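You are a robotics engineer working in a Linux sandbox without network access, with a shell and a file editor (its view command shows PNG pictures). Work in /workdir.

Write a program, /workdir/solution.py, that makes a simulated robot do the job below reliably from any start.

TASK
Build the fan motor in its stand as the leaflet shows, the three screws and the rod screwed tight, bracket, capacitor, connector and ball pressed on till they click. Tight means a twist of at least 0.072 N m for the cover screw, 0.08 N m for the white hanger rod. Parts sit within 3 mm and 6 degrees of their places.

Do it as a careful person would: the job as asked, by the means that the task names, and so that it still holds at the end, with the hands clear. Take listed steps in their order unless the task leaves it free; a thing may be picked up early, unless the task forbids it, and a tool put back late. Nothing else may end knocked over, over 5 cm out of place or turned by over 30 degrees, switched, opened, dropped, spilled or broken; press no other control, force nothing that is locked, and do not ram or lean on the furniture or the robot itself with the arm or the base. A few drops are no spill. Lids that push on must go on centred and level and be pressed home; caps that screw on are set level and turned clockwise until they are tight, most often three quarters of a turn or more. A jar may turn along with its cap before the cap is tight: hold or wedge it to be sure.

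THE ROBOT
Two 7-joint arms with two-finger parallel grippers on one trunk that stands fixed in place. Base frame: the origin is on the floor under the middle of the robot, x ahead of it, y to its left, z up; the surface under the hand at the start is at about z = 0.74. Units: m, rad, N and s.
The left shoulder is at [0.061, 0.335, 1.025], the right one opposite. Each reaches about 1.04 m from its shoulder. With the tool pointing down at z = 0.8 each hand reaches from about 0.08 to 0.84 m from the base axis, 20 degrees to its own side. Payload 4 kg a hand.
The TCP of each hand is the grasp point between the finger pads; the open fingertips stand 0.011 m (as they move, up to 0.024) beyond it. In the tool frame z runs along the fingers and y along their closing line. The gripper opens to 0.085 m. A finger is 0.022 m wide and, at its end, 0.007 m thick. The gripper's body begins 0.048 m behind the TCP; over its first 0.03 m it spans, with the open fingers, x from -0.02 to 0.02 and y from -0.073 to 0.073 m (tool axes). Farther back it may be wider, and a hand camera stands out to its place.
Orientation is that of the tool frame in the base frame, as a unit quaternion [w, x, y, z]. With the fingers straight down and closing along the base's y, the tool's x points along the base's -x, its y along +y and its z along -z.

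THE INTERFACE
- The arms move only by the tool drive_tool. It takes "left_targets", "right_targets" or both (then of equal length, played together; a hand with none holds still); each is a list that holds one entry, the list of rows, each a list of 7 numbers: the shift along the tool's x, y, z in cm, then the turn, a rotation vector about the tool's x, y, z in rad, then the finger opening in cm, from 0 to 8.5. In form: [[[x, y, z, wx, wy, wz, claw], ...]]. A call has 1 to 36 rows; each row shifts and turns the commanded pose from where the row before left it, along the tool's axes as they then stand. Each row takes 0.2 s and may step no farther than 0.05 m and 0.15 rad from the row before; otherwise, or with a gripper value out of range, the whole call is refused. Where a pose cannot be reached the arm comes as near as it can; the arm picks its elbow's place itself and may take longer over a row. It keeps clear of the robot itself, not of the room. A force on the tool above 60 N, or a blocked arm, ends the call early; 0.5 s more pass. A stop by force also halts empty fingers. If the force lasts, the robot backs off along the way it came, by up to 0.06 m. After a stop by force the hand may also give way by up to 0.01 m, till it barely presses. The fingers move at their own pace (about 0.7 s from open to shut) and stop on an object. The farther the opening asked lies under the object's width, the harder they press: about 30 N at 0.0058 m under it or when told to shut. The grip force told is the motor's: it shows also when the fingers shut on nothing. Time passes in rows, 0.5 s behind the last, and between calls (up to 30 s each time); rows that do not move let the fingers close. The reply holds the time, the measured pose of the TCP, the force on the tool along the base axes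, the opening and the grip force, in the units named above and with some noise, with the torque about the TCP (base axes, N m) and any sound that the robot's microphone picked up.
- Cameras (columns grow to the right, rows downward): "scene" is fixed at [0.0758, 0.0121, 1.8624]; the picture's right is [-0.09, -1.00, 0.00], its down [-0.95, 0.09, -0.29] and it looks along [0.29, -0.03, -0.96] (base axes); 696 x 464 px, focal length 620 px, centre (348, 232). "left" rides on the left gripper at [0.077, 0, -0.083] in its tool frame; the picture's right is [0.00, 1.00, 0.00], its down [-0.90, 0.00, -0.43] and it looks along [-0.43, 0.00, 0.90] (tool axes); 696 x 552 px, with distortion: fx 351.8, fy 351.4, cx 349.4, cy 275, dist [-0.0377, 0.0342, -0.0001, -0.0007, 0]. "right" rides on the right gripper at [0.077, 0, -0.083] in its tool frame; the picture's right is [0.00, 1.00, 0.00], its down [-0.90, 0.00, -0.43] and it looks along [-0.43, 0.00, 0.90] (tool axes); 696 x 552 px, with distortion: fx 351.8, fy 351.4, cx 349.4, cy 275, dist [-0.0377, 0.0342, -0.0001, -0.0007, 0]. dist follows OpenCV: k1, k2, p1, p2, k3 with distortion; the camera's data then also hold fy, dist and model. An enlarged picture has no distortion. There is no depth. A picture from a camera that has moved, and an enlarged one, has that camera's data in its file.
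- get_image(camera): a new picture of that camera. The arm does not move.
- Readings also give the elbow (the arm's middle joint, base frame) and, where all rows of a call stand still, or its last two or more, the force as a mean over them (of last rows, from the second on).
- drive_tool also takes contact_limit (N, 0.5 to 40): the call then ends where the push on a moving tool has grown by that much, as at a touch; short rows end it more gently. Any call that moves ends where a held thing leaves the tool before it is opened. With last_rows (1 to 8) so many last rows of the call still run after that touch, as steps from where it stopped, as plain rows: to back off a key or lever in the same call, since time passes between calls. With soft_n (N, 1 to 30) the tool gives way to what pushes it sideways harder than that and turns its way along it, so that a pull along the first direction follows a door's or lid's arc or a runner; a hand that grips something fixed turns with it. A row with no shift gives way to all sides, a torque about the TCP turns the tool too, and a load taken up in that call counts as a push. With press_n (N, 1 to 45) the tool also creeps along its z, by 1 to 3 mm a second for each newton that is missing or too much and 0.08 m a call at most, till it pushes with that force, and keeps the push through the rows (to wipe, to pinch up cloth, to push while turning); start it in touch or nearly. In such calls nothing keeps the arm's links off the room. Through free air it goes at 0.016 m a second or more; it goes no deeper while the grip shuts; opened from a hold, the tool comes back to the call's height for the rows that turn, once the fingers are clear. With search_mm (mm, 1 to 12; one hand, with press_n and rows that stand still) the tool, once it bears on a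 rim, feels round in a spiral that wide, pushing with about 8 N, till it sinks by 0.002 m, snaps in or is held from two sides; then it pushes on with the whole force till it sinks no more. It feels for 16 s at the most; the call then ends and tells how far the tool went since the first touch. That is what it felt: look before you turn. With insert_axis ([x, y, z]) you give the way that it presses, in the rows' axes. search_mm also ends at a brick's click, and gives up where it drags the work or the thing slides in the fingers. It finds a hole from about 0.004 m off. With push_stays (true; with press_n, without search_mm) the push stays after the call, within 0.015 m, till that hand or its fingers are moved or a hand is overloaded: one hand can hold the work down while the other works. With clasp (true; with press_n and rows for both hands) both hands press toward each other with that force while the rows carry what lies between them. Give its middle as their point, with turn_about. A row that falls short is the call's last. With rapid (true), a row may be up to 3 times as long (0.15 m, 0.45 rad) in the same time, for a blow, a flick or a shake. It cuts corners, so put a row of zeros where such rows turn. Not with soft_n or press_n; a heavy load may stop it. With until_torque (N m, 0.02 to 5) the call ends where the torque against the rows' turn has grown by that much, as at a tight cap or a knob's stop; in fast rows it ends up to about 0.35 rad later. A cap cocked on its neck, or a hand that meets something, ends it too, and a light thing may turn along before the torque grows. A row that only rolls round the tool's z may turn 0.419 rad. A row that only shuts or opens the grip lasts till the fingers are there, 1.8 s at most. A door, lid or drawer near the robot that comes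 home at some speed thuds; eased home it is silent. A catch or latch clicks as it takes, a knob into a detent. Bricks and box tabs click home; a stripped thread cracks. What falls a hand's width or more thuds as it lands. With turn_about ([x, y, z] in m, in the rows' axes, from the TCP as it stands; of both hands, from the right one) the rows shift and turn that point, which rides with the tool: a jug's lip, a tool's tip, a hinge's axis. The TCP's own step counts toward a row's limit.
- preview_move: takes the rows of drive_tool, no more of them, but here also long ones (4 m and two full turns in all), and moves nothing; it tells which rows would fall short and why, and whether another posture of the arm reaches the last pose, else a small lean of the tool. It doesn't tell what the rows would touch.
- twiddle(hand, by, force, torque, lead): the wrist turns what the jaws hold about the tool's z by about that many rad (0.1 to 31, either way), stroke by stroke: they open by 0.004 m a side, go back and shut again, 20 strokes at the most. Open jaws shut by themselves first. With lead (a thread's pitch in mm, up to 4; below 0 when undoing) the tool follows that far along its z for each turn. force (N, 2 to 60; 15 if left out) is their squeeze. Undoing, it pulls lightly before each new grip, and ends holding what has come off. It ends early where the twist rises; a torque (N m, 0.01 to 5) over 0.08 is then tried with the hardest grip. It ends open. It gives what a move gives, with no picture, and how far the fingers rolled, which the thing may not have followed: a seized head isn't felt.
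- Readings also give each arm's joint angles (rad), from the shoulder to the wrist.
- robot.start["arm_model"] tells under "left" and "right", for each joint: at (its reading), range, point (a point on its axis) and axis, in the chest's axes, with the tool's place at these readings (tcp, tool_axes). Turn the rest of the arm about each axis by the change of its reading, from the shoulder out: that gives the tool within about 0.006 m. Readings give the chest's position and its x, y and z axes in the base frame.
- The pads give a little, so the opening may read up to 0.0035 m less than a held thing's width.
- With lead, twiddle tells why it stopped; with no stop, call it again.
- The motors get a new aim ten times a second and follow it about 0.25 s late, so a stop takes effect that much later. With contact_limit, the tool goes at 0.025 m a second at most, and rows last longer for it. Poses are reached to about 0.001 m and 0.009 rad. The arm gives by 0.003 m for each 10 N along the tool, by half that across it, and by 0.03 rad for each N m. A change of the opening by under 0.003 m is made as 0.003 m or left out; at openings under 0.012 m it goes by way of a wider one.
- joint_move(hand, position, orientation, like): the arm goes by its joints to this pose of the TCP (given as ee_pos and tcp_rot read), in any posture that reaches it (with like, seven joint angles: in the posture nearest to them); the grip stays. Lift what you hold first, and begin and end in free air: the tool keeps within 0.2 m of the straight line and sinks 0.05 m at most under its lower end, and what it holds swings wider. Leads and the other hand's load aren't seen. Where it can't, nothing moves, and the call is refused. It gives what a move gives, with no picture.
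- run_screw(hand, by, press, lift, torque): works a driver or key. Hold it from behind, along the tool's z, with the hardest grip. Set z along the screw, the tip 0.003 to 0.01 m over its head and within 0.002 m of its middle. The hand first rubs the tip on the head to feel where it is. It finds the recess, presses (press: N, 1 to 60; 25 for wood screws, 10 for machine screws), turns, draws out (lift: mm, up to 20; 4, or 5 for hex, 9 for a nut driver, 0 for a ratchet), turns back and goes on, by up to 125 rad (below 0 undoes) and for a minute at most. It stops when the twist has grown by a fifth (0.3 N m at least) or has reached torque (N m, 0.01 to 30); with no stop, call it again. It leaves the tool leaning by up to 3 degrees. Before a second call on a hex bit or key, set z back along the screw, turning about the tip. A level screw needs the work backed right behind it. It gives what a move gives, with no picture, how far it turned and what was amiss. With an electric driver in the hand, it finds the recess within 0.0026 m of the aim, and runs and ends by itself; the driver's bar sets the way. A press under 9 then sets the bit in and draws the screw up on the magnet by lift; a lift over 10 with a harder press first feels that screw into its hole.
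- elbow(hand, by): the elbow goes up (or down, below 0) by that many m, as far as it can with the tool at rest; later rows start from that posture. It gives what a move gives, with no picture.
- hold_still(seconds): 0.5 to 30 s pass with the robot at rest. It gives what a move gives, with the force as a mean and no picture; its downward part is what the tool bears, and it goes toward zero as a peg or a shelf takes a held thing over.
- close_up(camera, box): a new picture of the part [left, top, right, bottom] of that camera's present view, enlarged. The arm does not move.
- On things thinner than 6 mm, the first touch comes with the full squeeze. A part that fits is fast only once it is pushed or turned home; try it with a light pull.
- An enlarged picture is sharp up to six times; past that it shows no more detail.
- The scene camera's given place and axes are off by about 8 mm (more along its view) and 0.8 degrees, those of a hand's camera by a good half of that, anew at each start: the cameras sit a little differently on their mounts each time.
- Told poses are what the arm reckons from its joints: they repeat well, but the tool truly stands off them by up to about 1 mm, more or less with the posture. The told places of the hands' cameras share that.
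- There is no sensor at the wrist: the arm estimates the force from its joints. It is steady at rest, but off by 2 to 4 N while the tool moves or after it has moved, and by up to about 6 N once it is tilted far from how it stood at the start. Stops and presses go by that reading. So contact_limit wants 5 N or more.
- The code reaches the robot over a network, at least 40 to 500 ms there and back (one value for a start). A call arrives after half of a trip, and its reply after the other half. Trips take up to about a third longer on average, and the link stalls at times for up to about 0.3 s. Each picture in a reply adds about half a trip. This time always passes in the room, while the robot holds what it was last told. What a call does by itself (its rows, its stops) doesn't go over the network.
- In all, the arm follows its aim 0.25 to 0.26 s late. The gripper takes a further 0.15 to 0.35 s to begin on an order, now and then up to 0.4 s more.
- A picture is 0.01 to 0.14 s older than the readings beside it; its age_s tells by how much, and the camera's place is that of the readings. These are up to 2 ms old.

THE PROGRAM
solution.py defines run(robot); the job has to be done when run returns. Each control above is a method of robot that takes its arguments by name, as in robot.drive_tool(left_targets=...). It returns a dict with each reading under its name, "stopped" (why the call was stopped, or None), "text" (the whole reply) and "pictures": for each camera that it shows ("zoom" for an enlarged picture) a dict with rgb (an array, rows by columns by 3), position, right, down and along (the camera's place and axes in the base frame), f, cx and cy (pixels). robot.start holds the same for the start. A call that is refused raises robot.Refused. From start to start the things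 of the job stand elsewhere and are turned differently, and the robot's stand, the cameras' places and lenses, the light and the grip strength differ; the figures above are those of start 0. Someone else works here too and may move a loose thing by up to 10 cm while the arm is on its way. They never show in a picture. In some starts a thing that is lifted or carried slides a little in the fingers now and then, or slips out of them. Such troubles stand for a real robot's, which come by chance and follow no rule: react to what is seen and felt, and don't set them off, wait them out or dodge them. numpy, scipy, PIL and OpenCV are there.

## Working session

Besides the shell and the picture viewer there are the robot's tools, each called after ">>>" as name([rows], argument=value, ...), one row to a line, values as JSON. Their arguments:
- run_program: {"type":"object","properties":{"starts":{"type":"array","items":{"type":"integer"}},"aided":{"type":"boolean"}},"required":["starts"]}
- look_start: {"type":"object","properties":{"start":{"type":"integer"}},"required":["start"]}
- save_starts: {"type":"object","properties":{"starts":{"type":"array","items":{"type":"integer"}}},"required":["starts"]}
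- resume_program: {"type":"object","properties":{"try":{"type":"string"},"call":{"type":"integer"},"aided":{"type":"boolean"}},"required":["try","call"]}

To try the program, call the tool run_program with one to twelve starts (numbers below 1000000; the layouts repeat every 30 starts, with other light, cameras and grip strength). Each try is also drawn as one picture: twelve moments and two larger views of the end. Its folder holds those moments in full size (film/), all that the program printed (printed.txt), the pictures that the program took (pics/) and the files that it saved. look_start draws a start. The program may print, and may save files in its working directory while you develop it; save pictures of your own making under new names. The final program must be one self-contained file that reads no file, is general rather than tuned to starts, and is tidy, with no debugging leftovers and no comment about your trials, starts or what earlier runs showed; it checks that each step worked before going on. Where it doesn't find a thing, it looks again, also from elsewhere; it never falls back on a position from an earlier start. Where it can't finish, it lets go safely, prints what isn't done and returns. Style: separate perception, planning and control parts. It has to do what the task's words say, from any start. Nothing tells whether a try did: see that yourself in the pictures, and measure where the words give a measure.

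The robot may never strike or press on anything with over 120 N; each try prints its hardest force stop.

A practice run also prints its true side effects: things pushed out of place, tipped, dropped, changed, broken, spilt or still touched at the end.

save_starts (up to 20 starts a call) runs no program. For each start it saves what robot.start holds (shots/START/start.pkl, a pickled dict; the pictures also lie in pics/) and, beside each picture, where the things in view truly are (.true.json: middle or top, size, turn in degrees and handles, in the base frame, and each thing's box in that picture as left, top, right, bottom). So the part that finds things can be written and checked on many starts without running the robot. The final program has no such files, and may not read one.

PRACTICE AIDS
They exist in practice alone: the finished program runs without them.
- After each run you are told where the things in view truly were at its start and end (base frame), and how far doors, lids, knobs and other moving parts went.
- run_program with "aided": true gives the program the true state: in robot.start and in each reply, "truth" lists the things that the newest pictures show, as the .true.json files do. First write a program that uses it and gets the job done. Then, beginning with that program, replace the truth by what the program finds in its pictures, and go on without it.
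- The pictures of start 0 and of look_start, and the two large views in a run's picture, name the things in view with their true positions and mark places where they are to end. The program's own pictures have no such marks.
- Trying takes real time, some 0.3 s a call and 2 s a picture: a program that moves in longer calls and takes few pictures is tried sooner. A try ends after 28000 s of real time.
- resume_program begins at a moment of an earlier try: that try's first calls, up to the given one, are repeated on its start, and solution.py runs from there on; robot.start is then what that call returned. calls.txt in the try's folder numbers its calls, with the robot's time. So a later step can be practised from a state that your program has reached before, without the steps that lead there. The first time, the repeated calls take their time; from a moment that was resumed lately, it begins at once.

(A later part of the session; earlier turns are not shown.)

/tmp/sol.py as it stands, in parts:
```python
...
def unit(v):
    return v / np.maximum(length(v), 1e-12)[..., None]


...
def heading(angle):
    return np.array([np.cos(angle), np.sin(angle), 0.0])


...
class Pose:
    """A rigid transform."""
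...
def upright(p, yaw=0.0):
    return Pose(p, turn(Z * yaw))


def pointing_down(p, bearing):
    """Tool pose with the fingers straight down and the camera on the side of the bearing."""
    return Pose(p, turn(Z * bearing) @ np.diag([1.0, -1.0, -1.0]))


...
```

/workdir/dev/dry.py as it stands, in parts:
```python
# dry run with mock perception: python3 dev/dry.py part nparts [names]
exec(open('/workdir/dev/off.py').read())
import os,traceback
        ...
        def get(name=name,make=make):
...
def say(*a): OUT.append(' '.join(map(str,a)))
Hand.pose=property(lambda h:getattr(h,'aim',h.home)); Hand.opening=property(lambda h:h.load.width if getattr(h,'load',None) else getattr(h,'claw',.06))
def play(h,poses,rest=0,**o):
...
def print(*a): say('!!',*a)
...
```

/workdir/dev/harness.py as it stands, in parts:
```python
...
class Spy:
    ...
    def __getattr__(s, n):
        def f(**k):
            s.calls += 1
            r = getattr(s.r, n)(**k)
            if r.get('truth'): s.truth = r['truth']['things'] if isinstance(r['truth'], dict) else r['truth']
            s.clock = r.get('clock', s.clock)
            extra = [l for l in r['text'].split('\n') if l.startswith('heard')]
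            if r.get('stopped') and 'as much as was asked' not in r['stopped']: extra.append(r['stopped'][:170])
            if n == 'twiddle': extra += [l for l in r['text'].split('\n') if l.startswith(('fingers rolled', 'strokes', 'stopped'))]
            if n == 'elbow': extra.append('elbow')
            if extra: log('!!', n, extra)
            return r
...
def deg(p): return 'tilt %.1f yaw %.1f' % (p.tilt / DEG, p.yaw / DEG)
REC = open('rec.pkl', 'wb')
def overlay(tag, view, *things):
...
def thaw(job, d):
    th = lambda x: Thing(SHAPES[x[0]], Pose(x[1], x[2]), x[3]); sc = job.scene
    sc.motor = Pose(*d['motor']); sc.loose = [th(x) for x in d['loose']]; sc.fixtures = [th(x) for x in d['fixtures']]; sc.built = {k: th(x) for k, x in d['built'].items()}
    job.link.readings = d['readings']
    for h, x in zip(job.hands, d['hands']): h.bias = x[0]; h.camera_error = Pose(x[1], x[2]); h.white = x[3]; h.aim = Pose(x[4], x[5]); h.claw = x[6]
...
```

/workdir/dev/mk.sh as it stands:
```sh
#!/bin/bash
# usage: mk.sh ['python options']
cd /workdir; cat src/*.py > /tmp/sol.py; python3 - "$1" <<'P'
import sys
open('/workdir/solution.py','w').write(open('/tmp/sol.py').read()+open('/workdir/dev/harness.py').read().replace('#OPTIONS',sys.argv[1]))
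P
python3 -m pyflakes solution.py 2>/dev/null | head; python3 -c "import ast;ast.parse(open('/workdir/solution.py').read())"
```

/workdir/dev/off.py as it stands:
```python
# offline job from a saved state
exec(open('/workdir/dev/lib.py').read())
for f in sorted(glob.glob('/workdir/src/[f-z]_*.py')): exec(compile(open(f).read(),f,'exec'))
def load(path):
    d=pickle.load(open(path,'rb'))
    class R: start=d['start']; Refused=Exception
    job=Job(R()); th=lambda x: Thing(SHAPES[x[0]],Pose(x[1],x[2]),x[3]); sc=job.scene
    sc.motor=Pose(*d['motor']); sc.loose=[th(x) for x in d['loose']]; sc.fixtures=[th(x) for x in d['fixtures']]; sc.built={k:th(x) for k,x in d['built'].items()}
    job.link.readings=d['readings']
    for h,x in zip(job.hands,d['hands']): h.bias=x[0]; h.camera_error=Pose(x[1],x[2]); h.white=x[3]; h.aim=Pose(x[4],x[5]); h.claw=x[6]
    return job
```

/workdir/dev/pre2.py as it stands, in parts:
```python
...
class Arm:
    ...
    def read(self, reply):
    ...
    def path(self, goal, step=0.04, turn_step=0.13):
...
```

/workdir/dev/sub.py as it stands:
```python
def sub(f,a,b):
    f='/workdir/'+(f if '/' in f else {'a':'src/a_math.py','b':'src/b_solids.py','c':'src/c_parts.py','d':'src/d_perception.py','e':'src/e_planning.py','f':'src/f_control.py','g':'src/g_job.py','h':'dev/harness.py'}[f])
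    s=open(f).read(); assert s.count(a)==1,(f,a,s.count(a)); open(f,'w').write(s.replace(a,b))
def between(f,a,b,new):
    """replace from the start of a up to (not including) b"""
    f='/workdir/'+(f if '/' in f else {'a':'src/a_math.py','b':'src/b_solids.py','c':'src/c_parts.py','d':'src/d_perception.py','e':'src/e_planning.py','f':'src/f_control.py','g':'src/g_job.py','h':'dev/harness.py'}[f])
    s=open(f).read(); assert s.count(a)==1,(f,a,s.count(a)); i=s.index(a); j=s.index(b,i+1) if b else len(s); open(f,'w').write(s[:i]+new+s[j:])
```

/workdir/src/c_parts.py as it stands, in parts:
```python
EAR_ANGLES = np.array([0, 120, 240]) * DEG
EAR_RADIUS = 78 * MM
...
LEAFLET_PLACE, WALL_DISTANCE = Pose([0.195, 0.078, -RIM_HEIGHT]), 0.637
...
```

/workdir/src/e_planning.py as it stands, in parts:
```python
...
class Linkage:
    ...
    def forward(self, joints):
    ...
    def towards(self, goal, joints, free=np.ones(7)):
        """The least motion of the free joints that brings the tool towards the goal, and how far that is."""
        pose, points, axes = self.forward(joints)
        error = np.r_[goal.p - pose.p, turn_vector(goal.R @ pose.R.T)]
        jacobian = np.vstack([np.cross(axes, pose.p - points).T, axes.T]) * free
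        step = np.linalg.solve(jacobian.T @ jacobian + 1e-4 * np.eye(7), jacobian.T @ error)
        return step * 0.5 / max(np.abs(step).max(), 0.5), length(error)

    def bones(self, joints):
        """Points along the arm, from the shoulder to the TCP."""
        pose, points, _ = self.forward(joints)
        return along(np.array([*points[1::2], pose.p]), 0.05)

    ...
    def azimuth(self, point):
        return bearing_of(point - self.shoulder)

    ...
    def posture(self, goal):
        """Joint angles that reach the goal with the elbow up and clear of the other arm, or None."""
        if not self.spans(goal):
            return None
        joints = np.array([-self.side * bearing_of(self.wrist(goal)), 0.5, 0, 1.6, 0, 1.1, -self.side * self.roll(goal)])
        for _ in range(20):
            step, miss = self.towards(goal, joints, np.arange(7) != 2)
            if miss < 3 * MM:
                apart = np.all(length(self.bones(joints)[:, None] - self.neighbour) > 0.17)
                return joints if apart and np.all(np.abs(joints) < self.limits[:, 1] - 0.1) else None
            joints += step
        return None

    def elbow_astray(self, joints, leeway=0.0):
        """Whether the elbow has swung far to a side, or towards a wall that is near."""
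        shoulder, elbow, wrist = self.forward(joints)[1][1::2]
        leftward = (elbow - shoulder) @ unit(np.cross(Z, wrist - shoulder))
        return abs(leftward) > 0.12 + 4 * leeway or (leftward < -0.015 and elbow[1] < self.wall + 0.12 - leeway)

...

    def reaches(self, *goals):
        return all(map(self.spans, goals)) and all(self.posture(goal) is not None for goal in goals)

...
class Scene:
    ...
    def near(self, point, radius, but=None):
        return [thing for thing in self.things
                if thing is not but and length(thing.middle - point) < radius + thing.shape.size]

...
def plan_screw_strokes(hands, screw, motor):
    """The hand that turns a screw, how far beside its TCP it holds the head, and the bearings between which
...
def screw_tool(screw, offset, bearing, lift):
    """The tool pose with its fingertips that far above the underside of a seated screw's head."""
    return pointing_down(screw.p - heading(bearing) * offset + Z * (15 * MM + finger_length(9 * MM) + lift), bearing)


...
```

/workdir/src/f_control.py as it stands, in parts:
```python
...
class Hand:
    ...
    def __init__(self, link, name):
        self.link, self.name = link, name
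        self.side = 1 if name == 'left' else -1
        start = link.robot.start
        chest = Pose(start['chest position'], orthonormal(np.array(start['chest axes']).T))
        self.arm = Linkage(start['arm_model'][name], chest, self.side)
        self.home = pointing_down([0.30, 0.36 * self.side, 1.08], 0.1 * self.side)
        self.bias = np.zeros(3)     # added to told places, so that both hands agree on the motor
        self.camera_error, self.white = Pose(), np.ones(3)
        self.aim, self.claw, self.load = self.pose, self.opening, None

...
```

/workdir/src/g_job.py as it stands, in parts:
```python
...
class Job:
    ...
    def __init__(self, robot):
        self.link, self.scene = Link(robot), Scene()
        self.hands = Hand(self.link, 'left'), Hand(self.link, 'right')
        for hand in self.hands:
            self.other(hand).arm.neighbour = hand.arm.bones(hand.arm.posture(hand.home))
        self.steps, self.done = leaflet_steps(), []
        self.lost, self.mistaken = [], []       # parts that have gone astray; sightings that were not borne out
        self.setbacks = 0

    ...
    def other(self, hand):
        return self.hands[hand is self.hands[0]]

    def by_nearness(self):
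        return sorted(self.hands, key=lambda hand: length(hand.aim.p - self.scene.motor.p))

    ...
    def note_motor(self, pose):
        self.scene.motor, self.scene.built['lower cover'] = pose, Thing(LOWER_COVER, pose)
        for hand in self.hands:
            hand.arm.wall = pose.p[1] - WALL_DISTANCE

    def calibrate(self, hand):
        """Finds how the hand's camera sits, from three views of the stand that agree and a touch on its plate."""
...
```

```bash
cd /workdir && cat > /tmp/p1.py <<'E'
import sys; sys.path.insert(0,'dev')
from sub import *
between('e','    def elbow_astray(','    def reaches(self','''    def elbow_astray(self, joints, leeway=0):
        """Whether the elbow has swung far from its highest place, or towards a wall that is near."""
        shoulder, elbow, wrist = self.forward(joints)[1][1::2]
        left = unit(np.cross(Z, wrist - shoulder))
        swivel = np.arctan2((elbow - shoulder) @ left, (elbow - shoulder) @ np.cross(unit(wrist - shoulder), left))
        return abs(swivel) > 0.45 + 0.35 * leeway or (swivel < -0.06 and elbow[1] < self.wall + 0.12 - 0.02 * leeway)

    def leg(self, joints, poses):
        """How many of the poses the arm can go through before its elbow has to be raised."""
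        for count, pose in enumerate(poses[:24], 1):
            for _ in range(2):
                joints = joints + self.towards(pose, joints)[0]
            if count > 1 and self.elbow_astray(joints, 1):
                break
        return count

''')
sub('e','self.neighbour) > 0.17)','self.neighbour) > 0.15)')
sub('f','''        self.home = pointing_down([0.30, 0.36 * self.side, 1.08], 0.1 * self.side)
''','''        self.home = None            # where it waits
''')
sub('g','''        for hand in self.hands:
            self.other(hand).arm.neighbour = hand.arm.bones(hand.arm.posture(hand.home))
''','''        self.post_hands(0.0, 0.36)
''')
sub('g','''    def by_nearness(self):''','''    def post_hands(self, middle, aside):
        """Gives the hands their places to wait, that far to both sides of a y."""
        for hand in self.hands:
            place = np.array([0.33, middle + aside * hand.side, 1.06])
            hand.home = pointing_down(place, hand.arm.azimuth(place))
            self.other(hand).arm.neighbour = hand.arm.bones(hand.arm.posture(hand.home))

    def by_nearness(self):''')
sub('g','''            hand.arm.wall = pose.p[1] - WALL_DISTANCE
''','''            hand.arm.wall = pose.p[1] - WALL_DISTANCE
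        self.post_hands(pose.p[1], 0.51)
''')
sub('h','''            s.clock = r.get('clock', s.clock)
''','''            s.clock = r.get('clock', s.clock)
            if n != 'close_up': pickle.dump((s.calls, n, k, {x: y for x, y in r.items() if x.startswith(('left', 'right'))}), JOINTS); JOINTS.flush()
''')
sub('h',"REC = open('rec.pkl', 'wb')","REC = open('rec.pkl', 'wb'); JOINTS = open('joints.pkl', 'wb')")
sub('h',"""    sc.motor = Pose(*d['motor']); sc.loose""","""    job.note_motor(Pose(*d['motor'])); sc.loose""")
sub('dev/off.py',"""sc.motor=Pose(*d['motor']);""","""job.note_motor(Pose(*d['motor']));""")
sub('dev/dry.py',"Hand.pose=property(lambda h:getattr(h,'aim',h.home))","Hand.pose=property(lambda h:getattr(h,'aim',Pose()))")
E
python3 /tmp/p1.py;  (python3 dev/dry.py 0 2 > /tmp/d0.txt 2>&1 & python3 dev/dry.py 1 2 > /tmp/d1.txt 2>&1; wait); cat /tmp/d0.txt /tmp/d1.txt | sed 's/[a-z]*:work [rl] l[123]0 o14; *//g; s/screw:pass r l0 o14/P/g' | cut -c1-420
```

```text
020_start1 24s rows 5671 P; P; screw:shift l l0 o14; screw:shift l l0 o14; screw:pass l l0 o14; capacitor:right r l35 o14; 
020_start2 37s rows 6172 spacer:shift l l5 o14; spacer:right l l55 o14; P; P; screw:shift r l0 o14; P; capacitor:shift r l0 o14; capacitor:right r l35 o14; 
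021_start10 24s rows 5311 P; screw:pass r l0 o8; 
021_start17 21s rows 5377 P; P; screw:shift r l0 o14; P; bracket:work r l10 o8; 
021_start22 15s rows 5442 P; P; screw:shift r l0 o14; P; bracket:work r l0 o8; capacitor:shift r l0 o14; capacitor:right r l45 o14;
021_start6 11s rows 5271 P; P; bracket:work r l0 o8; capacitor:shift r l0 o14; capacitor:right r l35 o14;
021_start8 14s rows 5050 screw:pass l l0 o14; screw:pass l l0 o14; screw:pass l l0 o14; screw:pass l l0 o14; connector:work r l30 o8;
026_start0 11s rows 4968 P; screw:shift r l10 o14; P;
029_start1 24s rows 5481 P; P; screw:pass l l0 o14; screw:pass l l0 o14; 
029_start11 14s rows 4877 screw:pass r l0 o8; P;
029_start4 19s rows 5237 screw:shift l l0 o14; screw:shift l l0 o14; screw:pass l l0 o14; capacitor:shift r l0 o14; capacitor:right r l35 o14;
030_start0 12s rows 4969 P; screw:shift r l10 o14; P;
030_start2 35s rows 5674 P; P; screw:shift r l0 o14; P; capacitor:shift r l0 o14; 
bearing hidden 0.00/0.09 angle 94/92 | rotor ring hidden 0.17/0.17 angle 91/91 | stator hidden 0.06/0.31 angle 90/61 | spacer hidden 0.09/0.17 angle 95/94 | upper cover hidden 0.10/0.14 angle 74/66 | screw hidden 0.00/0.36 angle 93/91 | collar hidden 0.00/0.17 angle 95/85 | bracket hidden 0.24/0.25 angle 92/92 | capacitor hidden 0.00/0.21 angle 95/94 | connector hidden 0.09/0.20 angle 94/34 | rod hidden 0.07/0.45 ang
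020_start24 27s rows 5570 P; capacitor:shift r l0 o14; capacitor:right r l35 o8; 
021_start14 13s rows 5569 P; screw:shift r l0 o14; P; screw:shift r l0 o14; P; bracket:work r l0 o8; capacitor:right r l35 o5; 
021_start19 27s rows 5661 P; screw:shift r l0 o14; P; P; bracket:work l l0 o8; bracket:work l l0 o8; capacitor:right r l35 o14; 
021_start3 11s rows 4784 P;
021_start7 18s rows 5459 P; P; capacitor:right l l45 o14; capacitor:right l l45 o14; 
025_start2 36s rows 6119 spacer:shift l l5 o14; spacer:right l l55 o14; P; P; screw:shift r l0 o14; P; capacitor:shift r l0 o14; capacitor:right r l35 o14; 
026_start6 12s rows 5290 P; P; capacitor:shift r l0 o14; capacitor:right r l35 o14;
029_start10 28s rows 5501 P; screw:pass r l0 o5; capacitor:right r l35 o14; 
029_start17 24s rows 5563 P; P; screw:shift r l0 o14; P; capacitor:shift r l0 o14; 
029_start5 11s rows 4870 screw:shift r l10 o14; P;
030_start17 25s rows 5455 P; P; screw:shift r l0 o14; P; 
030_start7 22s rows 5458 P; P; bracket:work l l0 o8; bracket:work l l0 o8; capacitor:right l l45 o14; capacitor:right l l45 o14; 
bearing hidden 0.00/0.09 angle 94/92 | rotor ring hidden 0.11/0.17 angle 101/91 | stator hidden 0.06/0.31 angle 90/61 | spacer hidden 0.10/0.21 angle 94/93 | upper cover hidden 0.10/0.14 angle 75/67 | screw hidden 0.09/0.35 angle 93/92 | collar hidden 0.00/0.21 angle 94/85 | bracket hidden 0.25/0.25 angle 92/92 | capacitor hidden 0.15/0.23 angle 95/94 | connector hidden 0.06/0.14 angle 94/32 | rod hidden 0.11/0.45 an
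```

```bash
cd /workdir && cat > /tmp/t4.py <<'E'
exec(open('/workdir/dev/off.py').read())
job=load('/workdir/runs/030_start7/state_0502.pkl'); L,R=job.hands
def track(arm,q,poses):
    out=[]
    for g in poses:
        for _ in range(3): q=q+arm.towards(g,q)[0]
        out.append(arm.forward(q)[1][3][1]*1e3)
    return q,np.array(out)
for org in (.4,.15),(.55,.15),(.4,.1),(.6,.1):
    m=upright([org[0]+.018,org[1]+.007,.781]); job.note_motor(m)
    for a in EAR_ANGLES:
        screw=upright(m.p+heading(a)*EAR_RADIUS-Z*.0047)
        h,off,first,mid,last=plan_screw_strokes([R],screw,m)
        q=R.arm.posture(screw_tool(screw,off,first,0)); s=''
        for k in range(3):
            q,o=track(R.arm,q,[screw_tool(screw,off,b,0) for b in np.linspace(first,last,11)]); s+=' f%.0f..%.0f'%(o[0],o[-1])
            if k==1: q=R.arm.posture(screw_tool(screw,off,last,0))
            q,o=track(R.arm,q,[screw_tool(screw,off,b,0) for b in np.linspace(last,first,9)]); s+=' b%.0f..%.0f'%(o[0],o[-1])
        print(org,'wall %.0f'%(R.arm.wall*1e3),s)
    t=pointing_down(m.p+Z*.19,R.arm.azimuth(m.p)); rolls=[t@upright((0,0,0),r) for r in np.linspace(-2.5,2.5,13)]
    q=R.arm.posture(rolls[0])
    if q is not None:
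        q,o=track(R.arm,q,rolls); print('rod',o.round(),q); q,o=track(R.arm,q,rolls[::-1]); print('rod',o.round())
E
python3 /tmp/t4.py
```

```text
(0.4, 0.15) wall -480  f-61..-7 b-7..-61 f-61..-7 b-69..-112 f-112..-70 b-70..-113
(0.4, 0.15) wall -480  f-29..26 b26..-28 f-28..27 b-25..-72 f-72..-26 b-26..-72
(0.4, 0.15) wall -480  f-105..-10 b-10..-104 f-104..-8 b-102..-185 f-185..-103 b-103..-187
rod [-97. -91. -84. -77. -69. -62. -54. -46. -38. -31. -23. -15.  -7.] [ 1.33  0.91  1.04  0.97 -0.75  1.59 -2.1 ]
rod [ -7. -15. -22. -30. -38. -45. -53. -61. -68. -76. -83. -90. -96.]Traceback (most recent call last):
  File "/tmp/t4.py", line 13, in <module>
    h,off,first,mid,last=plan_screw_strokes([R],screw,m)
                         ~~~~~~~~~~~~~~~~~~^^^^^^^^^^^^^
  File "/workdir/src/e_planning.py", line 470, in plan_screw_strokes
    raise Failure('the screw is out of reach')
Failure: the screw is out of reach
```

```bash
cd /workdir && free -m; nproc; sort -k3 -n /tmp/free.log | tail -2; dev/mk.sh ""
```

```text
               total        used        free      shared  buff/cache   available
Mem:            3984         353        3489          13         376        3630
Swap:              0           0           0
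2
21:48 Mem: 3984 468 3384 13 365 3515 1.96 1.32 0.75 3/136 27695
21:50 Mem: 3984 400 3452 13 365 3583 1.92 1.54 0.90 3/132 27701
```

>>> run_program(starts=[2,7,17,8,4,1,14,22,19,10], aided=true)

```text
start 2: the program ran to its end; ended at 4237 s after 1959 calls; force stops 0; side effects: none; picture: runs/031_start2/film.png
truly, at the start (base frame, m): ball bearing middle [0.438, 0.263, 0.753], turned -90.0 degrees; rotor ring middle [0.503, 0.483, 0.755], turned -90.0 degrees; wound stator middle [0.733, 0.475, 0.796], turned 114.0 degrees; brass spacer middle [0.397, 0.471, 0.75], turned -136.0 degrees; ball bearing middle [0.438, 0.333, 0.753], turned -90.0 degrees; upper motor cover middle [0.617, 0.318, 0.766], turned -90.0 degrees; black collar middle [0.413, -0.073, 0.757], turned 139.0 degrees; white bell cover middle [0.663, -0.078, 0.783], turned -90.0 degrees; cover screw middle [0.551, -0.142, 0.752], turned 83.0 degrees; cover screw middle [0.422, -0.226, 0.752], turned -91.0 degrees; cover screw middle [0.443, -0.199, 0.752], turned -3.0 degrees; clip bracket middle [0.563, -0.068, 0.755], turned -90.0 degrees; black box capacitor middle [0.443, -0.252, 0.756], turned 84.0 degrees; blue connector middle [0.567, -0.3, 0.757], turned -88.0 degrees; white hanger rod middle [0.678, -0.183, 0.807], turned -90.0 degrees; black hanger ball middle [0.639, -0.287, 0.759], turned 11.0 degrees
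truly, at the end (base frame, m): ball bearing middle [0.567, 0.108, 0.808], turned -21.0 degrees; rotor ring middle [0.567, 0.108, 0.781], turned -71.0 degrees; wound stator middle [0.567, 0.108, 0.812], turned 164.0 degrees; brass spacer middle [0.567, 0.108, 0.798], turned -88.0 degrees; ball bearing middle [0.567, 0.108, 0.763], turned -89.0 degrees; upper motor cover middle [0.576, 0.108, 0.799], turned -90.0 degrees; black collar middle [0.567, 0.108, 0.823], turned 150.0 degrees; white bell cover middle [0.566, 0.108, 0.859], turned -69.0 degrees; cover screw middle [0.646, 0.108, 0.786], turned 14.0 degrees; clip bracket middle [0.567, 0.108, 0.839], turned -90.0 degrees; white hanger rod middle [0.567, 0.108, 0.905], turned -109.0 degrees; black hanger ball middle [0.567, 0.108, 0.958], turned 35.0 degrees; yellow screwdriver middle [0.497, -0.153, 0.768], turned 90.0 degrees; motor parts board middle [0.563, 0.398, 0.75], turned -90.0 degrees
lower bearing: the bearing has moved
lower bearing: the bearing was not where it had been seen
upper cover: the left hand was stopped: stopped in row 5 (left hand): the held thing left the tool; the commanded pose is now the measured one
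ball: the ball is not on its seat
ball: no ball is to be found
ball: no ball is to be found
ball: no ball is to be found
ball: no ball is to be found
ball: no ball is to be found
ball: no ball is to be found
ball: no ball is to be found
ball: no ball is to be found
ball: no ball is to be found
giving up at the ball; not done: ball

start 7: the program ran to its end; ended at 3541 s after 1864 calls; force stops 0; side effects: none; picture: runs/031_start7/film.png
truly, at the start (base frame, m): ball bearing middle [0.338, 0.313, 0.753], turned -90.0 degrees; rotor ring middle [0.403, 0.533, 0.755], turned -90.0 degrees; wound stator middle [0.637, 0.552, 0.796], turned 162.0 degrees; brass spacer middle [0.338, 0.448, 0.753], turned -90.0 degrees; ball bearing middle [0.296, 0.532, 0.751], turned 124.0 degrees; upper motor cover middle [0.517, 0.368, 0.766], turned -90.0 degrees; black collar middle [0.345, -0.166, 0.757], turned -69.0 degrees; white bell cover middle [0.563, -0.028, 0.783], turned -90.0 degrees; cover screw middle [0.338, 0.002, 0.758], turned -90.0 degrees; cover screw middle [0.475, -0.094, 0.752], turned -177.0 degrees; clip bracket middle [0.463, -0.018, 0.755], turned -90.0 degrees; black box capacitor middle [0.349, -0.224, 0.756], turned -6.0 degrees; blue connector middle [0.532, -0.256, 0.757], turned 29.0 degrees; white hanger rod middle [0.578, -0.133, 0.807], turned -90.0 degrees; black hanger ball middle [0.474, -0.258, 0.759], turned -93.0 degrees; lower motor cover middle [0.477, 0.157, 0.766], turned -90.0 degrees
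truly, at the end (base frame, m): ball bearing middle [0.468, 0.163, 0.763], turned -73.0 degrees; rotor ring middle [0.468, 0.163, 0.781], turned -141.0 degrees; wound stator middle [0.468, 0.164, 0.812], turned 64.0 degrees; brass spacer middle [0.468, 0.164, 0.798], turned 152.0 degrees; upper motor cover middle [0.474, 0.156, 0.799], turned -141.0 degrees; white bell cover middle [0.563, -0.028, 0.783], turned -90.0 degrees; cover screw middle [0.518, 0.102, 0.786], turned 27.0 degrees; cover screw middle [0.496, 0.236, 0.786], turned -9.0 degrees; clip bracket middle [0.468, 0.164, 0.839], turned 131.0 degrees; black box capacitor middle [0.485, 0.144, 0.85], turned 131.0 degrees; blue connector middle [0.451, 0.183, 0.844], turned 130.0 degrees; white hanger rod middle [0.468, 0.164, 0.905], turned 72.0 degrees; black hanger ball middle [0.474, -0.258, 0.759], turned -93.0 degrees; yellow screwdriver middle [0.396, -0.102, 0.768], turned 90.0 degrees; motor parts board middle [0.463, 0.448, 0.75], turned -90.0 degrees; hanger parts board middle [0.463, -0.133, 0.752], turned -90.0 degrees
rod: the rod is not on its seat
rod: the rod is not on its seat
rod: the rod was not where it had been seen
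rod: the rod is not on its seat
rod: the rod was not where it had been seen
rod: the rod is not on its seat
rod: no rod is to be found
rod: the rod was not where it had been seen
rod: the rod was not where it had been seen
rod: no rod is to be found
giving up at the rod; not done: rod, bell, ball

start 17: the program ran to its end; ended at 1830 s after 748 calls; force stops 0; side effects: none; picture: runs/031_start17/film.png
truly, at the start (base frame, m): ball bearing middle [0.488, 0.263, 0.753], turned -90.0 degrees; rotor ring middle [0.553, 0.483, 0.755], turned -90.0 degrees; wound stator middle [0.703, 0.483, 0.802], turned -90.0 degrees; brass spacer middle [0.686, 0.582, 0.745], turned 133.0 degrees; ball bearing middle [0.488, 0.333, 0.753], turned -90.0 degrees; upper motor cover middle [0.667, 0.318, 0.766], turned -90.0 degrees; black collar middle [0.486, -0.23, 0.757], turned -147.0 degrees; white bell cover middle [0.713, -0.078, 0.783], turned -90.0 degrees; cover screw middle [0.469, -0.151, 0.752], turned -169.0 degrees; cover screw middle [0.524, -0.029, 0.751], turned 79.0 degrees; cover screw middle [0.485, -0.016, 0.751], turned 48.0 degrees; clip bracket middle [0.613, -0.068, 0.755], turned -90.0 degrees; black box capacitor middle [0.613, -0.148, 0.761], turned -90.0 degrees; blue connector middle [0.739, -0.297, 0.757], turned -7.0 degrees; white hanger rod middle [0.728, -0.183, 0.807], turned -90.0 degrees; black hanger ball middle [0.7, -0.238, 0.759], turned 103.0 degrees
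truly, at the end (base frame, m): ball bearing middle [0.619, 0.108, 0.763], turned -32.0 degrees; rotor ring middle [0.618, 0.108, 0.781], turned -69.0 degrees; wound stator middle [0.619, 0.108, 0.812], turned -49.0 degrees; brass spacer middle [0.619, 0.108, 0.798], turned 93.0 degrees; ball bearing middle [0.618, 0.108, 0.808], turned -24.0 degrees; upper motor cover middle [0.627, 0.108, 0.799], turned -90.0 degrees; black collar middle [0.619, 0.108, 0.827], turned -146.0 degrees; white bell cover middle [0.713, -0.078, 0.783], turned -90.0 degrees; cover screw middle [0.579, 0.175, 0.786], turned 111.0 degrees; cover screw middle [0.696, 0.108, 0.786], turned 22.0 degrees; cover screw middle [0.579, 0.04, 0.786], turned 46.0 degrees; clip bracket middle [0.613, -0.068, 0.755], turned -90.0 degrees; black box capacitor middle [0.613, -0.148, 0.761], turned -90.0 degrees; blue connector middle [0.739, -0.297, 0.757], turned -7.0 degrees; white hanger rod middle [0.728, -0.183, 0.807], turned -90.0 degrees; black hanger ball middle [0.7, -0.238, 0.759], turned 103.0 degrees
collar: the left hand cannot reach [0.3 0.6 1.3]
collar: the left hand cannot reach [0.3 0.6 1.3]
collar: the left hand cannot reach [0.3 0.6 1.3]
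collar: there is no room to lay down the collar
collar: there is no room to lay down the collar
collar: there is no room to lay down the collar
collar: there is no room to lay down the collar
collar: there is no room to lay down the collar
collar: there is no room to lay down the collar
collar: there is no room to lay down the collar
giving up at the collar; not done: collar, bracket, capacitor, connector, rod, bell, ball

start 8: the program ran to its end; ended at 1839 s after 875 calls; force stops 0; side effects: none; picture: runs/031_start8/film.png
truly, at the start (base frame, m): ball bearing middle [0.288, 0.213, 0.753], turned -90.0 degrees; rotor ring middle [0.353, 0.433, 0.755], turned -90.0 degrees; wound stator middle [0.582, 0.463, 0.792], turned -88.0 degrees; brass spacer middle [0.288, 0.348, 0.753], turned -90.0 degrees; ball bearing middle [0.246, 0.469, 0.751], turned 159.0 degrees; upper motor cover middle [0.467, 0.268, 0.766], turned -90.0 degrees; black collar middle [0.297, -0.298, 0.757], turned -35.0 degrees; white bell cover middle [0.513, -0.128, 0.783], turned -90.0 degrees; cover screw middle [0.272, -0.258, 0.752], turned 138.0 degrees; cover screw middle [0.262, -0.198, 0.752], turned 125.0 degrees; clip bracket middle [0.413, -0.118, 0.755], turned -90.0 degrees; black box capacitor middle [0.413, -0.198, 0.761], turned -90.0 degrees; blue connector middle [0.464, -0.229, 0.757], turned 89.0 degrees; white hanger rod middle [0.528, -0.233, 0.807], turned -90.0 degrees; black hanger ball middle [0.358, -0.348, 0.759], turned -108.0 degrees; lower motor cover middle [0.427, 0.057, 0.766], turned -90.0 degrees
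truly, at the end (base frame, m): ball bearing middle [0.418, 0.057, 0.763], turned -7.0 degrees; rotor ring middle [0.417, 0.056, 0.781], turned -29.0 degrees; wound stator middle [0.418, 0.057, 0.812], turned -48.0 degrees; brass spacer middle [0.418, 0.057, 0.798], turned -30.0 degrees; upper motor cover middle [0.427, 0.057, 0.799], turned -90.0 degrees; white bell cover middle [0.418, 0.057, 0.859], turned -169.0 degrees; cover screw middle [0.379, -0.011, 0.786], turned 109.0 degrees; clip bracket middle [0.418, 0.057, 0.839], turned -90.0 degrees; black box capacitor middle [0.418, 0.083, 0.848], turned 90.0 degrees; blue connector middle [0.418, 0.031, 0.844], turned 90.0 degrees; white hanger rod middle [0.418, 0.057, 0.905], turned -148.0 degrees; black hanger ball middle [0.418, 0.057, 0.958], turned -127.0 degrees; yellow screwdriver middle [0.345, -0.203, 0.768], turned 90.0 degrees; motor parts board middle [0.413, 0.348, 0.75], turned -90.0 degrees; hanger parts board middle [0.413, -0.233, 0.752], turned -90.0 degrees
capacitor: the fingers missed the capacitor

start 4: the program ran to its end; ended at 2658 s after 1323 calls; force stops 0; side effects: none; picture: runs/031_start4/film.png
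truly, at the start (base frame, m): ball bearing middle [0.288, 0.163, 0.753], turned -90.0 degrees; rotor ring middle [0.353, 0.383, 0.755], turned -90.0 degrees; wound stator middle [0.617, 0.417, 0.792], turned -180.0 degrees; brass spacer middle [0.288, 0.298, 0.753], turned -90.0 degrees; ball bearing middle [0.288, 0.233, 0.753], turned -90.0 degrees; upper motor cover middle [0.467, 0.218, 0.766], turned -90.0 degrees; black collar middle [0.288, -0.283, 0.757], turned -90.0 degrees; white bell cover middle [0.513, -0.178, 0.783], turned -90.0 degrees; cover screw middle [0.305, -0.248, 0.752], turned 66.0 degrees; cover screw middle [0.288, -0.183, 0.758], turned -90.0 degrees; cover screw middle [0.288, -0.218, 0.758], turned -90.0 degrees; clip bracket middle [0.413, -0.168, 0.755], turned -90.0 degrees; black box capacitor middle [0.402, -0.257, 0.756], turned -118.0 degrees; blue connector middle [0.414, -0.412, 0.757], turned 113.0 degrees; white hanger rod middle [0.528, -0.283, 0.807], turned -90.0 degrees; black hanger ball middle [0.521, -0.352, 0.759], turned 60.0 degrees
truly, at the end (base frame, m): ball bearing middle [0.418, 0.008, 0.763], turned -6.0 degrees; rotor ring middle [0.417, 0.009, 0.781], turned -30.0 degrees; wound stator middle [0.417, 0.008, 0.812], turned -135.0 degrees; brass spacer middle [0.418, 0.009, 0.798], turned -26.0 degrees; ball bearing middle [0.417, 0.008, 0.808], turned -6.0 degrees; upper motor cover middle [0.426, 0.008, 0.799], turned -91.0 degrees; black collar middle [0.288, -0.283, 0.757], turned -90.0 degrees; white bell cover middle [0.513, -0.178, 0.783], turned -90.0 degrees; cover screw middle [0.496, 0.008, 0.786], turned -38.0 degrees; clip bracket middle [0.413, -0.168, 0.755], turned -90.0 degrees;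 black box capacitor middle [0.402, -0.257, 0.756], turned -115.0 degrees; blue connector middle [0.414, -0.412, 0.757], turned 113.0 degrees; white hanger rod middle [0.528, -0.283, 0.807], turned -90.0 degrees; black hanger ball middle [0.521, -0.352, 0.759], turned 60.0 degrees; yellow screwdriver middle [0.346, -0.252, 0.768], turned 90.0 degrees; motor parts board middle [0.413, 0.298, 0.75], turned -90.0 degrees
screw 3: the right hand was stopped: stopped in row 9 (right hand): the held thing left the tool; the commanded pose is now the measured one
screw 3: the screw 3 does not go in
screw 3: the screw 3 does not go in
screw 3: the screw was not where it had been seen
screw 3: the screw was not where it had been seen
screw 3: the screw was not where it had been seen
screw 3: the screw was not where it had been seen
screw 3: the screw was not where it had been seen
screw 3: the screw was not where it had been seen
screw 3: the screw was not where it had been seen
giving up at the screw 3; not done: screw 3, collar, bracket, capacitor, connector, rod, bell, ball

start 1: the program ran to its end; ended at 2258 s after 1024 calls; force stops 0; side effects: none; picture: runs/031_start1/film.png
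truly, at the start (base frame, m): ball bearing middle [0.438, 0.313, 0.753], turned -90.0 degrees; rotor ring middle [0.503, 0.533, 0.755], turned -90.0 degrees; wound stator middle [0.653, 0.533, 0.802], turned -90.0 degrees; brass spacer middle [0.389, 0.513, 0.745], turned -25.0 degrees; ball bearing middle [0.438, 0.383, 0.753], turned -90.0 degrees; upper motor cover middle [0.617, 0.368, 0.766], turned -90.0 degrees; black collar middle [0.421, -0.185, 0.757], turned 21.0 degrees; white bell cover middle [0.663, -0.028, 0.783], turned -90.0 degrees; cover screw middle [0.458, -0.171, 0.752], turned -155.0 degrees; cover screw middle [0.43, 0.028, 0.751], turned -38.0 degrees; cover screw middle [0.446, -0.232, 0.752], turned -151.0 degrees; clip bracket middle [0.563, -0.018, 0.755], turned -90.0 degrees; black box capacitor middle [0.563, -0.098, 0.761], turned -90.0 degrees; blue connector middle [0.503, -0.251, 0.757], turned 15.0 degrees; white hanger rod middle [0.678, -0.133, 0.807], turned -90.0 degrees; black hanger ball middle [0.562, -0.222, 0.759], turned 50.0 degrees
truly, at the end (base frame, m): ball bearing middle [0.568, 0.156, 0.763], turned -29.0 degrees; rotor ring middle [0.568, 0.156, 0.781], turned -52.0 degrees; wound stator middle [0.568, 0.156, 0.812], turned -49.0 degrees; brass spacer middle [0.569, 0.156, 0.798], turned 35.0 degrees; ball bearing middle [0.568, 0.156, 0.808], turned -47.0 degrees; upper motor cover middle [0.577, 0.156, 0.799], turned -90.0 degrees; white bell cover middle [0.569, 0.156, 0.859], turned -91.0 degrees; cover screw middle [0.529, 0.088, 0.786], turned 130.0 degrees; cover screw middle [0.646, 0.156, 0.786], turned 31.0 degrees; clip bracket middle [0.568, 0.156, 0.839], turned -90.0 degrees; black box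 capacitor middle [0.569, 0.182, 0.848], turned 90.0 degrees; white hanger rod middle [0.568, 0.156, 0.905], turned -69.0 degrees; black hanger ball middle [0.568, 0.156, 0.958], turned 86.0 degrees; yellow screwdriver middle [0.497, -0.1, 0.768], turned 89.0 degrees; motor parts board middle [0.563, 0.448, 0.75], turned -90.0 degrees; hanger parts board middle [0.564, -0.131, 0.752], turned -91.0 degrees
screw 2: the screw was not where it had been seen
screw 2: the screw was not where it had been seen
ball: the ball was not where it had been seen

start 14: the program ran to its end; ended at 1959 s after 1027 calls; force stops 0; side effects: none; picture: runs/031_start14/film.png
truly, at the start (base frame, m): ball bearing middle [0.388, 0.213, 0.753], turned -90.0 degrees; rotor ring middle [0.453, 0.433, 0.755], turned -90.0 degrees; wound stator middle [0.684, 0.458, 0.792], turned -57.0 degrees; brass spacer middle [0.364, 0.408, 0.753], turned 119.0 degrees; ball bearing middle [0.498, 0.53, 0.75], turned -103.0 degrees; upper motor cover middle [0.567, 0.268, 0.766], turned -90.0 degrees; black collar middle [0.369, -0.069, 0.757], turned 93.0 degrees; white bell cover middle [0.667, -0.331, 0.783], turned 71.0 degrees; cover screw middle [0.544, -0.134, 0.751], turned -15.0 degrees; cover screw middle [0.481, -0.209, 0.751], turned -167.0 degrees; cover screw middle [0.489, -0.112, 0.751], turned 164.0 degrees; clip bracket middle [0.394, -0.282, 0.755], turned 86.0 degrees; black box capacitor middle [0.546, -0.095, 0.756], turned 142.0 degrees; blue connector middle [0.575, -0.223, 0.757], turned 104.0 degrees; white hanger rod middle [0.628, -0.233, 0.807], turned -90.0 degrees; black hanger ball middle [0.53, -0.33, 0.759], turned 25.0 degrees
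truly, at the end (base frame, m): ball bearing middle [0.518, 0.056, 0.763], turned -33.0 degrees; rotor ring middle [0.518, 0.056, 0.781], turned -71.0 degrees; wound stator middle [0.518, 0.056, 0.812], turned -25.0 degrees; brass spacer middle [0.518, 0.056, 0.798], turned 158.0 degrees; ball bearing middle [0.518, 0.056, 0.808], turned -135.0 degrees; upper motor cover middle [0.527, 0.056, 0.799], turned -90.0 degrees; black collar middle [0.518, 0.056, 0.823], turned -175.0 degrees; white bell cover middle [0.667, -0.331, 0.783], turned 71.0 degrees; cover screw middle [0.479, -0.011, 0.786], turned 45.0 degrees; cover screw middle [0.479, 0.124, 0.786], turned 143.0 degrees; cover screw middle [0.596, 0.056, 0.786], turned -8.0 degrees; clip bracket middle [0.518, 0.056, 0.839], turned -94.0 degrees; black box capacitor middle [0.513, 0.227, 0.756], turned -178.0 degrees; blue connector middle [0.575, -0.223, 0.757], turned 104.0 degrees; white hanger rod middle [0.628, -0.233, 0.807], turned -90.0 degrees; black hanger ball middle [0.53, -0.33, 0.759], turned 25.0 degrees
screw 2: the right hand was stopped: stopped in row 5 (right hand): the held thing left the tool; the commanded pose is now the measured one
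capacitor: the capacitor does not go in
capacitor: the capacitor is not on its seat
capacitor: the capacitor was not where it had been seen
^^^^^^^^^^^
  File "solution.py", line 2343, in new
    r = old(*a, **k)
  File "solution.py", line 1932, in pick
    view.explain(self.scene.near(thing.middle, 0.1, but=thing))
    ~~~~~~~~~~~~^^^^^^^^^^^^^^^^^^^^^^^^^^^^^^^^^^^^^^^^^^^^^^^
  File "solution.py", line 577, in explain
    cv2.circle(self.unexplained, pixel, radius, 0, -1)
    ~~~~~~~~~~^^^^^^^^^^^^^^^^^^^^^^^^^^^^^^^^^^^^^^^^
cv2.error: OpenCV(4.12.0) /io/opencv/modules/imgproc/src/drawing.cpp:1912: error: (-215:Assertion failed) radius >= 0 && thickness <= MAX_THICKNESS && 0 <= shift && shift <= XY_SHIFT in function 'circle'

start 22: the program ran to its end; ended at 3017 s after 1440 calls; force stops 0; side effects: none; picture: runs/031_start22/film.png
truly, at the start (base frame, m): ball bearing middle [0.438, 0.163, 0.753], turned -90.0 degrees; rotor ring middle [0.503, 0.383, 0.755], turned -90.0 degrees; wound stator middle [0.653, 0.383, 0.802], turned -90.0 degrees; brass spacer middle [0.58, 0.482, 0.745], turned -93.0 degrees; ball bearing middle [0.409, 0.397, 0.753], turned 180.0 degrees; upper motor cover middle [0.617, 0.218, 0.766], turned -90.0 degrees; black collar middle [0.423, -0.333, 0.757], turned 56.0 degrees; white bell cover middle [0.663, -0.178, 0.783], turned -90.0 degrees; cover screw middle [0.424, -0.286, 0.752], turned -68.0 degrees; cover screw middle [0.448, -0.286, 0.752], turned -79.0 degrees; cover screw middle [0.579, -0.259, 0.752], turned 48.0 degrees; clip bracket middle [0.563, -0.168, 0.755], turned -90.0 degrees; black box capacitor middle [0.443, -0.252, 0.756], turned 71.0 degrees; blue connector middle [0.645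, -0.388, 0.757], turned 30.0 degrees; white hanger rod middle [0.678, -0.283, 0.807], turned -90.0 degrees; black hanger ball middle [0.58, -0.402, 0.759], turned 83.0 degrees
truly, at the end (base frame, m): ball bearing middle [0.568, 0.007, 0.763], turned -7.0 degrees; rotor ring middle [0.568, 0.007, 0.781], turned -30.0 degrees; wound stator middle [0.568, 0.007, 0.812], turned -29.0 degrees; brass spacer middle [0.568, 0.007, 0.798], turned -131.0 degrees; ball bearing middle [0.567, 0.007, 0.808], turned -139.0 degrees; upper motor cover middle [0.576, 0.007, 0.799], turned -89.0 degrees; black collar middle [0.568, 0.007, 0.823], turned -4.0 degrees; white bell cover middle [0.662, -0.211, 0.783], turned -85.0 degrees; clip bracket middle [0.595, -0.179, 0.755], turned -119.0 degrees; black box capacitor middle [0.444, -0.252, 0.756], turned 66.0 degrees; blue connector middle [0.646, -0.388, 0.757], turned 30.0 degrees; white hanger rod middle [0.678, -0.283, 0.807], turned -90.0 degrees; black hanger ball middle [0.581, -0.402, 0.759], turned 83.0 degrees; yellow screwdriver middle [0.496, -0.253, 0.768], turned 90.0 degrees; hanger parts board middle [0.563, -0.283, 0.752], turned -90.0 degrees; motor parts board middle [0.563, 0.298, 0.75], turned -90.0 degrees
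bracket: the right hand was stopped: stopped in row 5 (right hand): the held thing left the tool; the commanded pose is now the measured one
bracket: no bracket is to be found
bracket: no bracket is to be found
bracket: no bracket is to be found
bracket: no bracket is to be found
bracket: no bracket is to be found
bracket: no bracket is to be found
bracket: no bracket is to be found
bracket: no bracket is to be found
bracket: no bracket is to be found
giving up at the bracket; not done: bracket, capacitor, connector, rod, bell, ball

start 19: the program ran to its end; ended at 1786 s after 980 calls; force stops 0; side effects: none; picture: runs/031_start19/film.png
truly, at the start (base frame, m): ball bearing middle [0.438, 0.263, 0.753], turned -90.0 degrees; rotor ring middle [0.503, 0.483, 0.755], turned -90.0 degrees; wound stator middle [0.738, 0.481, 0.796], turned 95.0 degrees; brass spacer middle [0.396, 0.467, 0.75], turned 126.0 degrees; ball bearing middle [0.438, 0.333, 0.753], turned -90.0 degrees; upper motor cover middle [0.617, 0.318, 0.766], turned -90.0 degrees; black collar middle [0.476, -0.287, 0.757], turned -3.0 degrees; white bell cover middle [0.663, -0.078, 0.783], turned -90.0 degrees; cover screw middle [0.456, -0.244, 0.751], turned -133.0 degrees; cover screw middle [0.431, -0.241, 0.751], turned -121.0 degrees; cover screw middle [0.479, -0.022, 0.751], turned 151.0 degrees; clip bracket middle [0.563, -0.068, 0.755], turned -90.0 degrees; black box capacitor middle [0.563, -0.148, 0.761], turned -90.0 degrees; blue connector middle [0.617, -0.163, 0.757], turned 50.0 degrees; white hanger rod middle [0.678, -0.183, 0.807], turned -90.0 degrees; black hanger ball middle [0.588, -0.243, 0.759], turned 100.0 degrees
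truly, at the end (base frame, m): ball bearing middle [0.569, 0.107, 0.763], turned -32.0 degrees; rotor ring middle [0.569, 0.107, 0.781], turned -70.0 degrees; wound stator middle [0.569, 0.107, 0.812], turned 82.0 degrees; brass spacer middle [0.569, 0.107, 0.798], turned -156.0 degrees; ball bearing middle [0.569, 0.107, 0.808], turned -29.0 degrees; upper motor cover middle [0.578, 0.106, 0.799], turned -94.0 degrees; black collar middle [0.476, -0.287, 0.757], turned -3.0 degrees; white bell cover middle [0.663, -0.078, 0.783], turned -90.0 degrees; cover screw middle [0.62, 0.284, 0.751], turned -95.0 degrees; cover screw middle [0.58, 0.278, 0.758], turned -103.0 degrees; cover screw middle [0.653, 0.275, 0.751], turned -97.0 degrees; clip bracket middle [0.563, -0.068, 0.755], turned -90.0 degrees; black box capacitor middle [0.563, -0.148, 0.761], turned -90.0 degrees; blue connector middle [0.617, -0.163, 0.757], turned 50.0 degrees; white hanger rod middle [0.678, -0.183, 0.807], turned -90.0 degrees; black hanger ball middle [0.588, -0.243, 0.759], turned 100.0 degrees
screw 1: the right hand was stopped: stopped in row 5 (right hand): the held thing left the tool; the commanded pose is now the measured one
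screw 1: the right hand was stopped: stopped in row 4 (right hand): the held thing left the tool; the commanded pose is now the measured one
screw 1: the screw 1 does not go in
screw 1: the screw 1 does not go in
screw 1: the screw was not where it had been seen
screw 1: the screw was not where it had been seen
screw 1: the screw 1 does not go in
screw 1: the screw was not where it had been seen
screw 1: the screw was not where it had been seen
screw 1: the screw was not where it had been seen
giving up at the screw 1; not done: screw 1, screw 2, screw 3, collar, bracket, capacitor, connector, rod, bell, ball

start 10: the program ran to its end; ended at 1030 s after 460 calls; force stops 0; side effects: none; picture: runs/031_start10/film.png
truly, at the start (base frame, m): ball bearing middle [0.438, 0.263, 0.753], turned -90.0 degrees; rotor ring middle [0.503, 0.483, 0.755], turned -90.0 degrees; wound stator middle [0.709, 0.516, 0.8], turned -68.0 degrees; brass spacer middle [0.438, 0.398, 0.753], turned -90.0 degrees; ball bearing middle [0.438, 0.333, 0.753], turned -90.0 degrees; upper motor cover middle [0.617, 0.318, 0.766], turned -90.0 degrees; black collar middle [0.56, -0.046, 0.757], turned -159.0 degrees; white bell cover middle [0.663, -0.078, 0.783], turned -90.0 degrees; cover screw middle [0.438, -0.048, 0.758], turned -90.0 degrees; cover screw middle [0.438, -0.178, 0.752], turned 69.0 degrees; cover screw middle [0.426, -0.018, 0.752], turned -2.0 degrees; clip bracket middle [0.413, -0.241, 0.755], turned 13.0 degrees; black box capacitor middle [0.562, -0.135, 0.756], turned 99.0 degrees; blue connector middle [0.571, -0.254, 0.757], turned -141.0 degrees; white hanger rod middle [0.678, -0.183, 0.807], turned -90.0 degrees; black hanger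 ball middle [0.648, -0.278, 0.759], turned -72.0 degrees
truly, at the end (base frame, m): ball bearing middle [0.568, 0.107, 0.763], turned -32.0 degrees; rotor ring middle [0.568, 0.107, 0.781], turned -68.0 degrees; wound stator middle [0.568, 0.107, 0.812], turned -27.0 degrees; brass spacer middle [0.568, 0.107, 0.798], turned -51.0 degrees; ball bearing middle [0.568, 0.107, 0.808], turned -28.0 degrees; upper motor cover middle [0.578, 0.107, 0.799], turned -90.0 degrees; black collar middle [0.56, -0.046, 0.757], turned -159.0 degrees; white bell cover middle [0.663, -0.078, 0.783], turned -90.0 degrees; cover screw middle [0.646, 0.107, 0.786], turned 77.0 degrees; cover screw middle [0.53, 0.174, 0.79], turned -52.0 degrees; cover screw middle [0.426, -0.017, 0.751], turned 55.0 degrees; clip bracket middle [0.413, -0.241, 0.755], turned 13.0 degrees; black box capacitor middle [0.562, -0.135, 0.756], turned 98.0 degrees; blue connector middle [0.571, -0.254, 0.757], turned -141.0 degrees; white hanger rod middle [0.678, -0.183, 0.807], turned -90.0 degrees; black hanger ball middle [0.648, -0.278, 0.759], turned -72.0 degrees
screw 2: the right hand was stopped: stopped in row 4 (right hand): the held thing left the tool; the commanded pose is now the measured one
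screw 2: the right hand cannot reach [0.4 0.1 1.1]
screw 2: the right hand cannot reach [0.4 0.1 1.1]
screw 2: the right hand cannot reach [0.4 0.1 1.1]
screw 2: the right hand cannot reach [0.4 0.1 1.1]
screw 2: the right hand cannot reach [0.4 0.1 1.1]
screw 2: the right hand cannot reach [0.4 0.1 1.1]
screw 2: the right hand cannot reach [0.4 0.1 1.1]
screw 2: the right hand cannot reach [0.4 0.1 1.1]
screw 2: the right hand cannot reach [0.4 0.1 1.1]
giving up at the screw 2; not done: screw 2, screw 3, collar, bracket, capacitor, connector, rod, bell, ball
```

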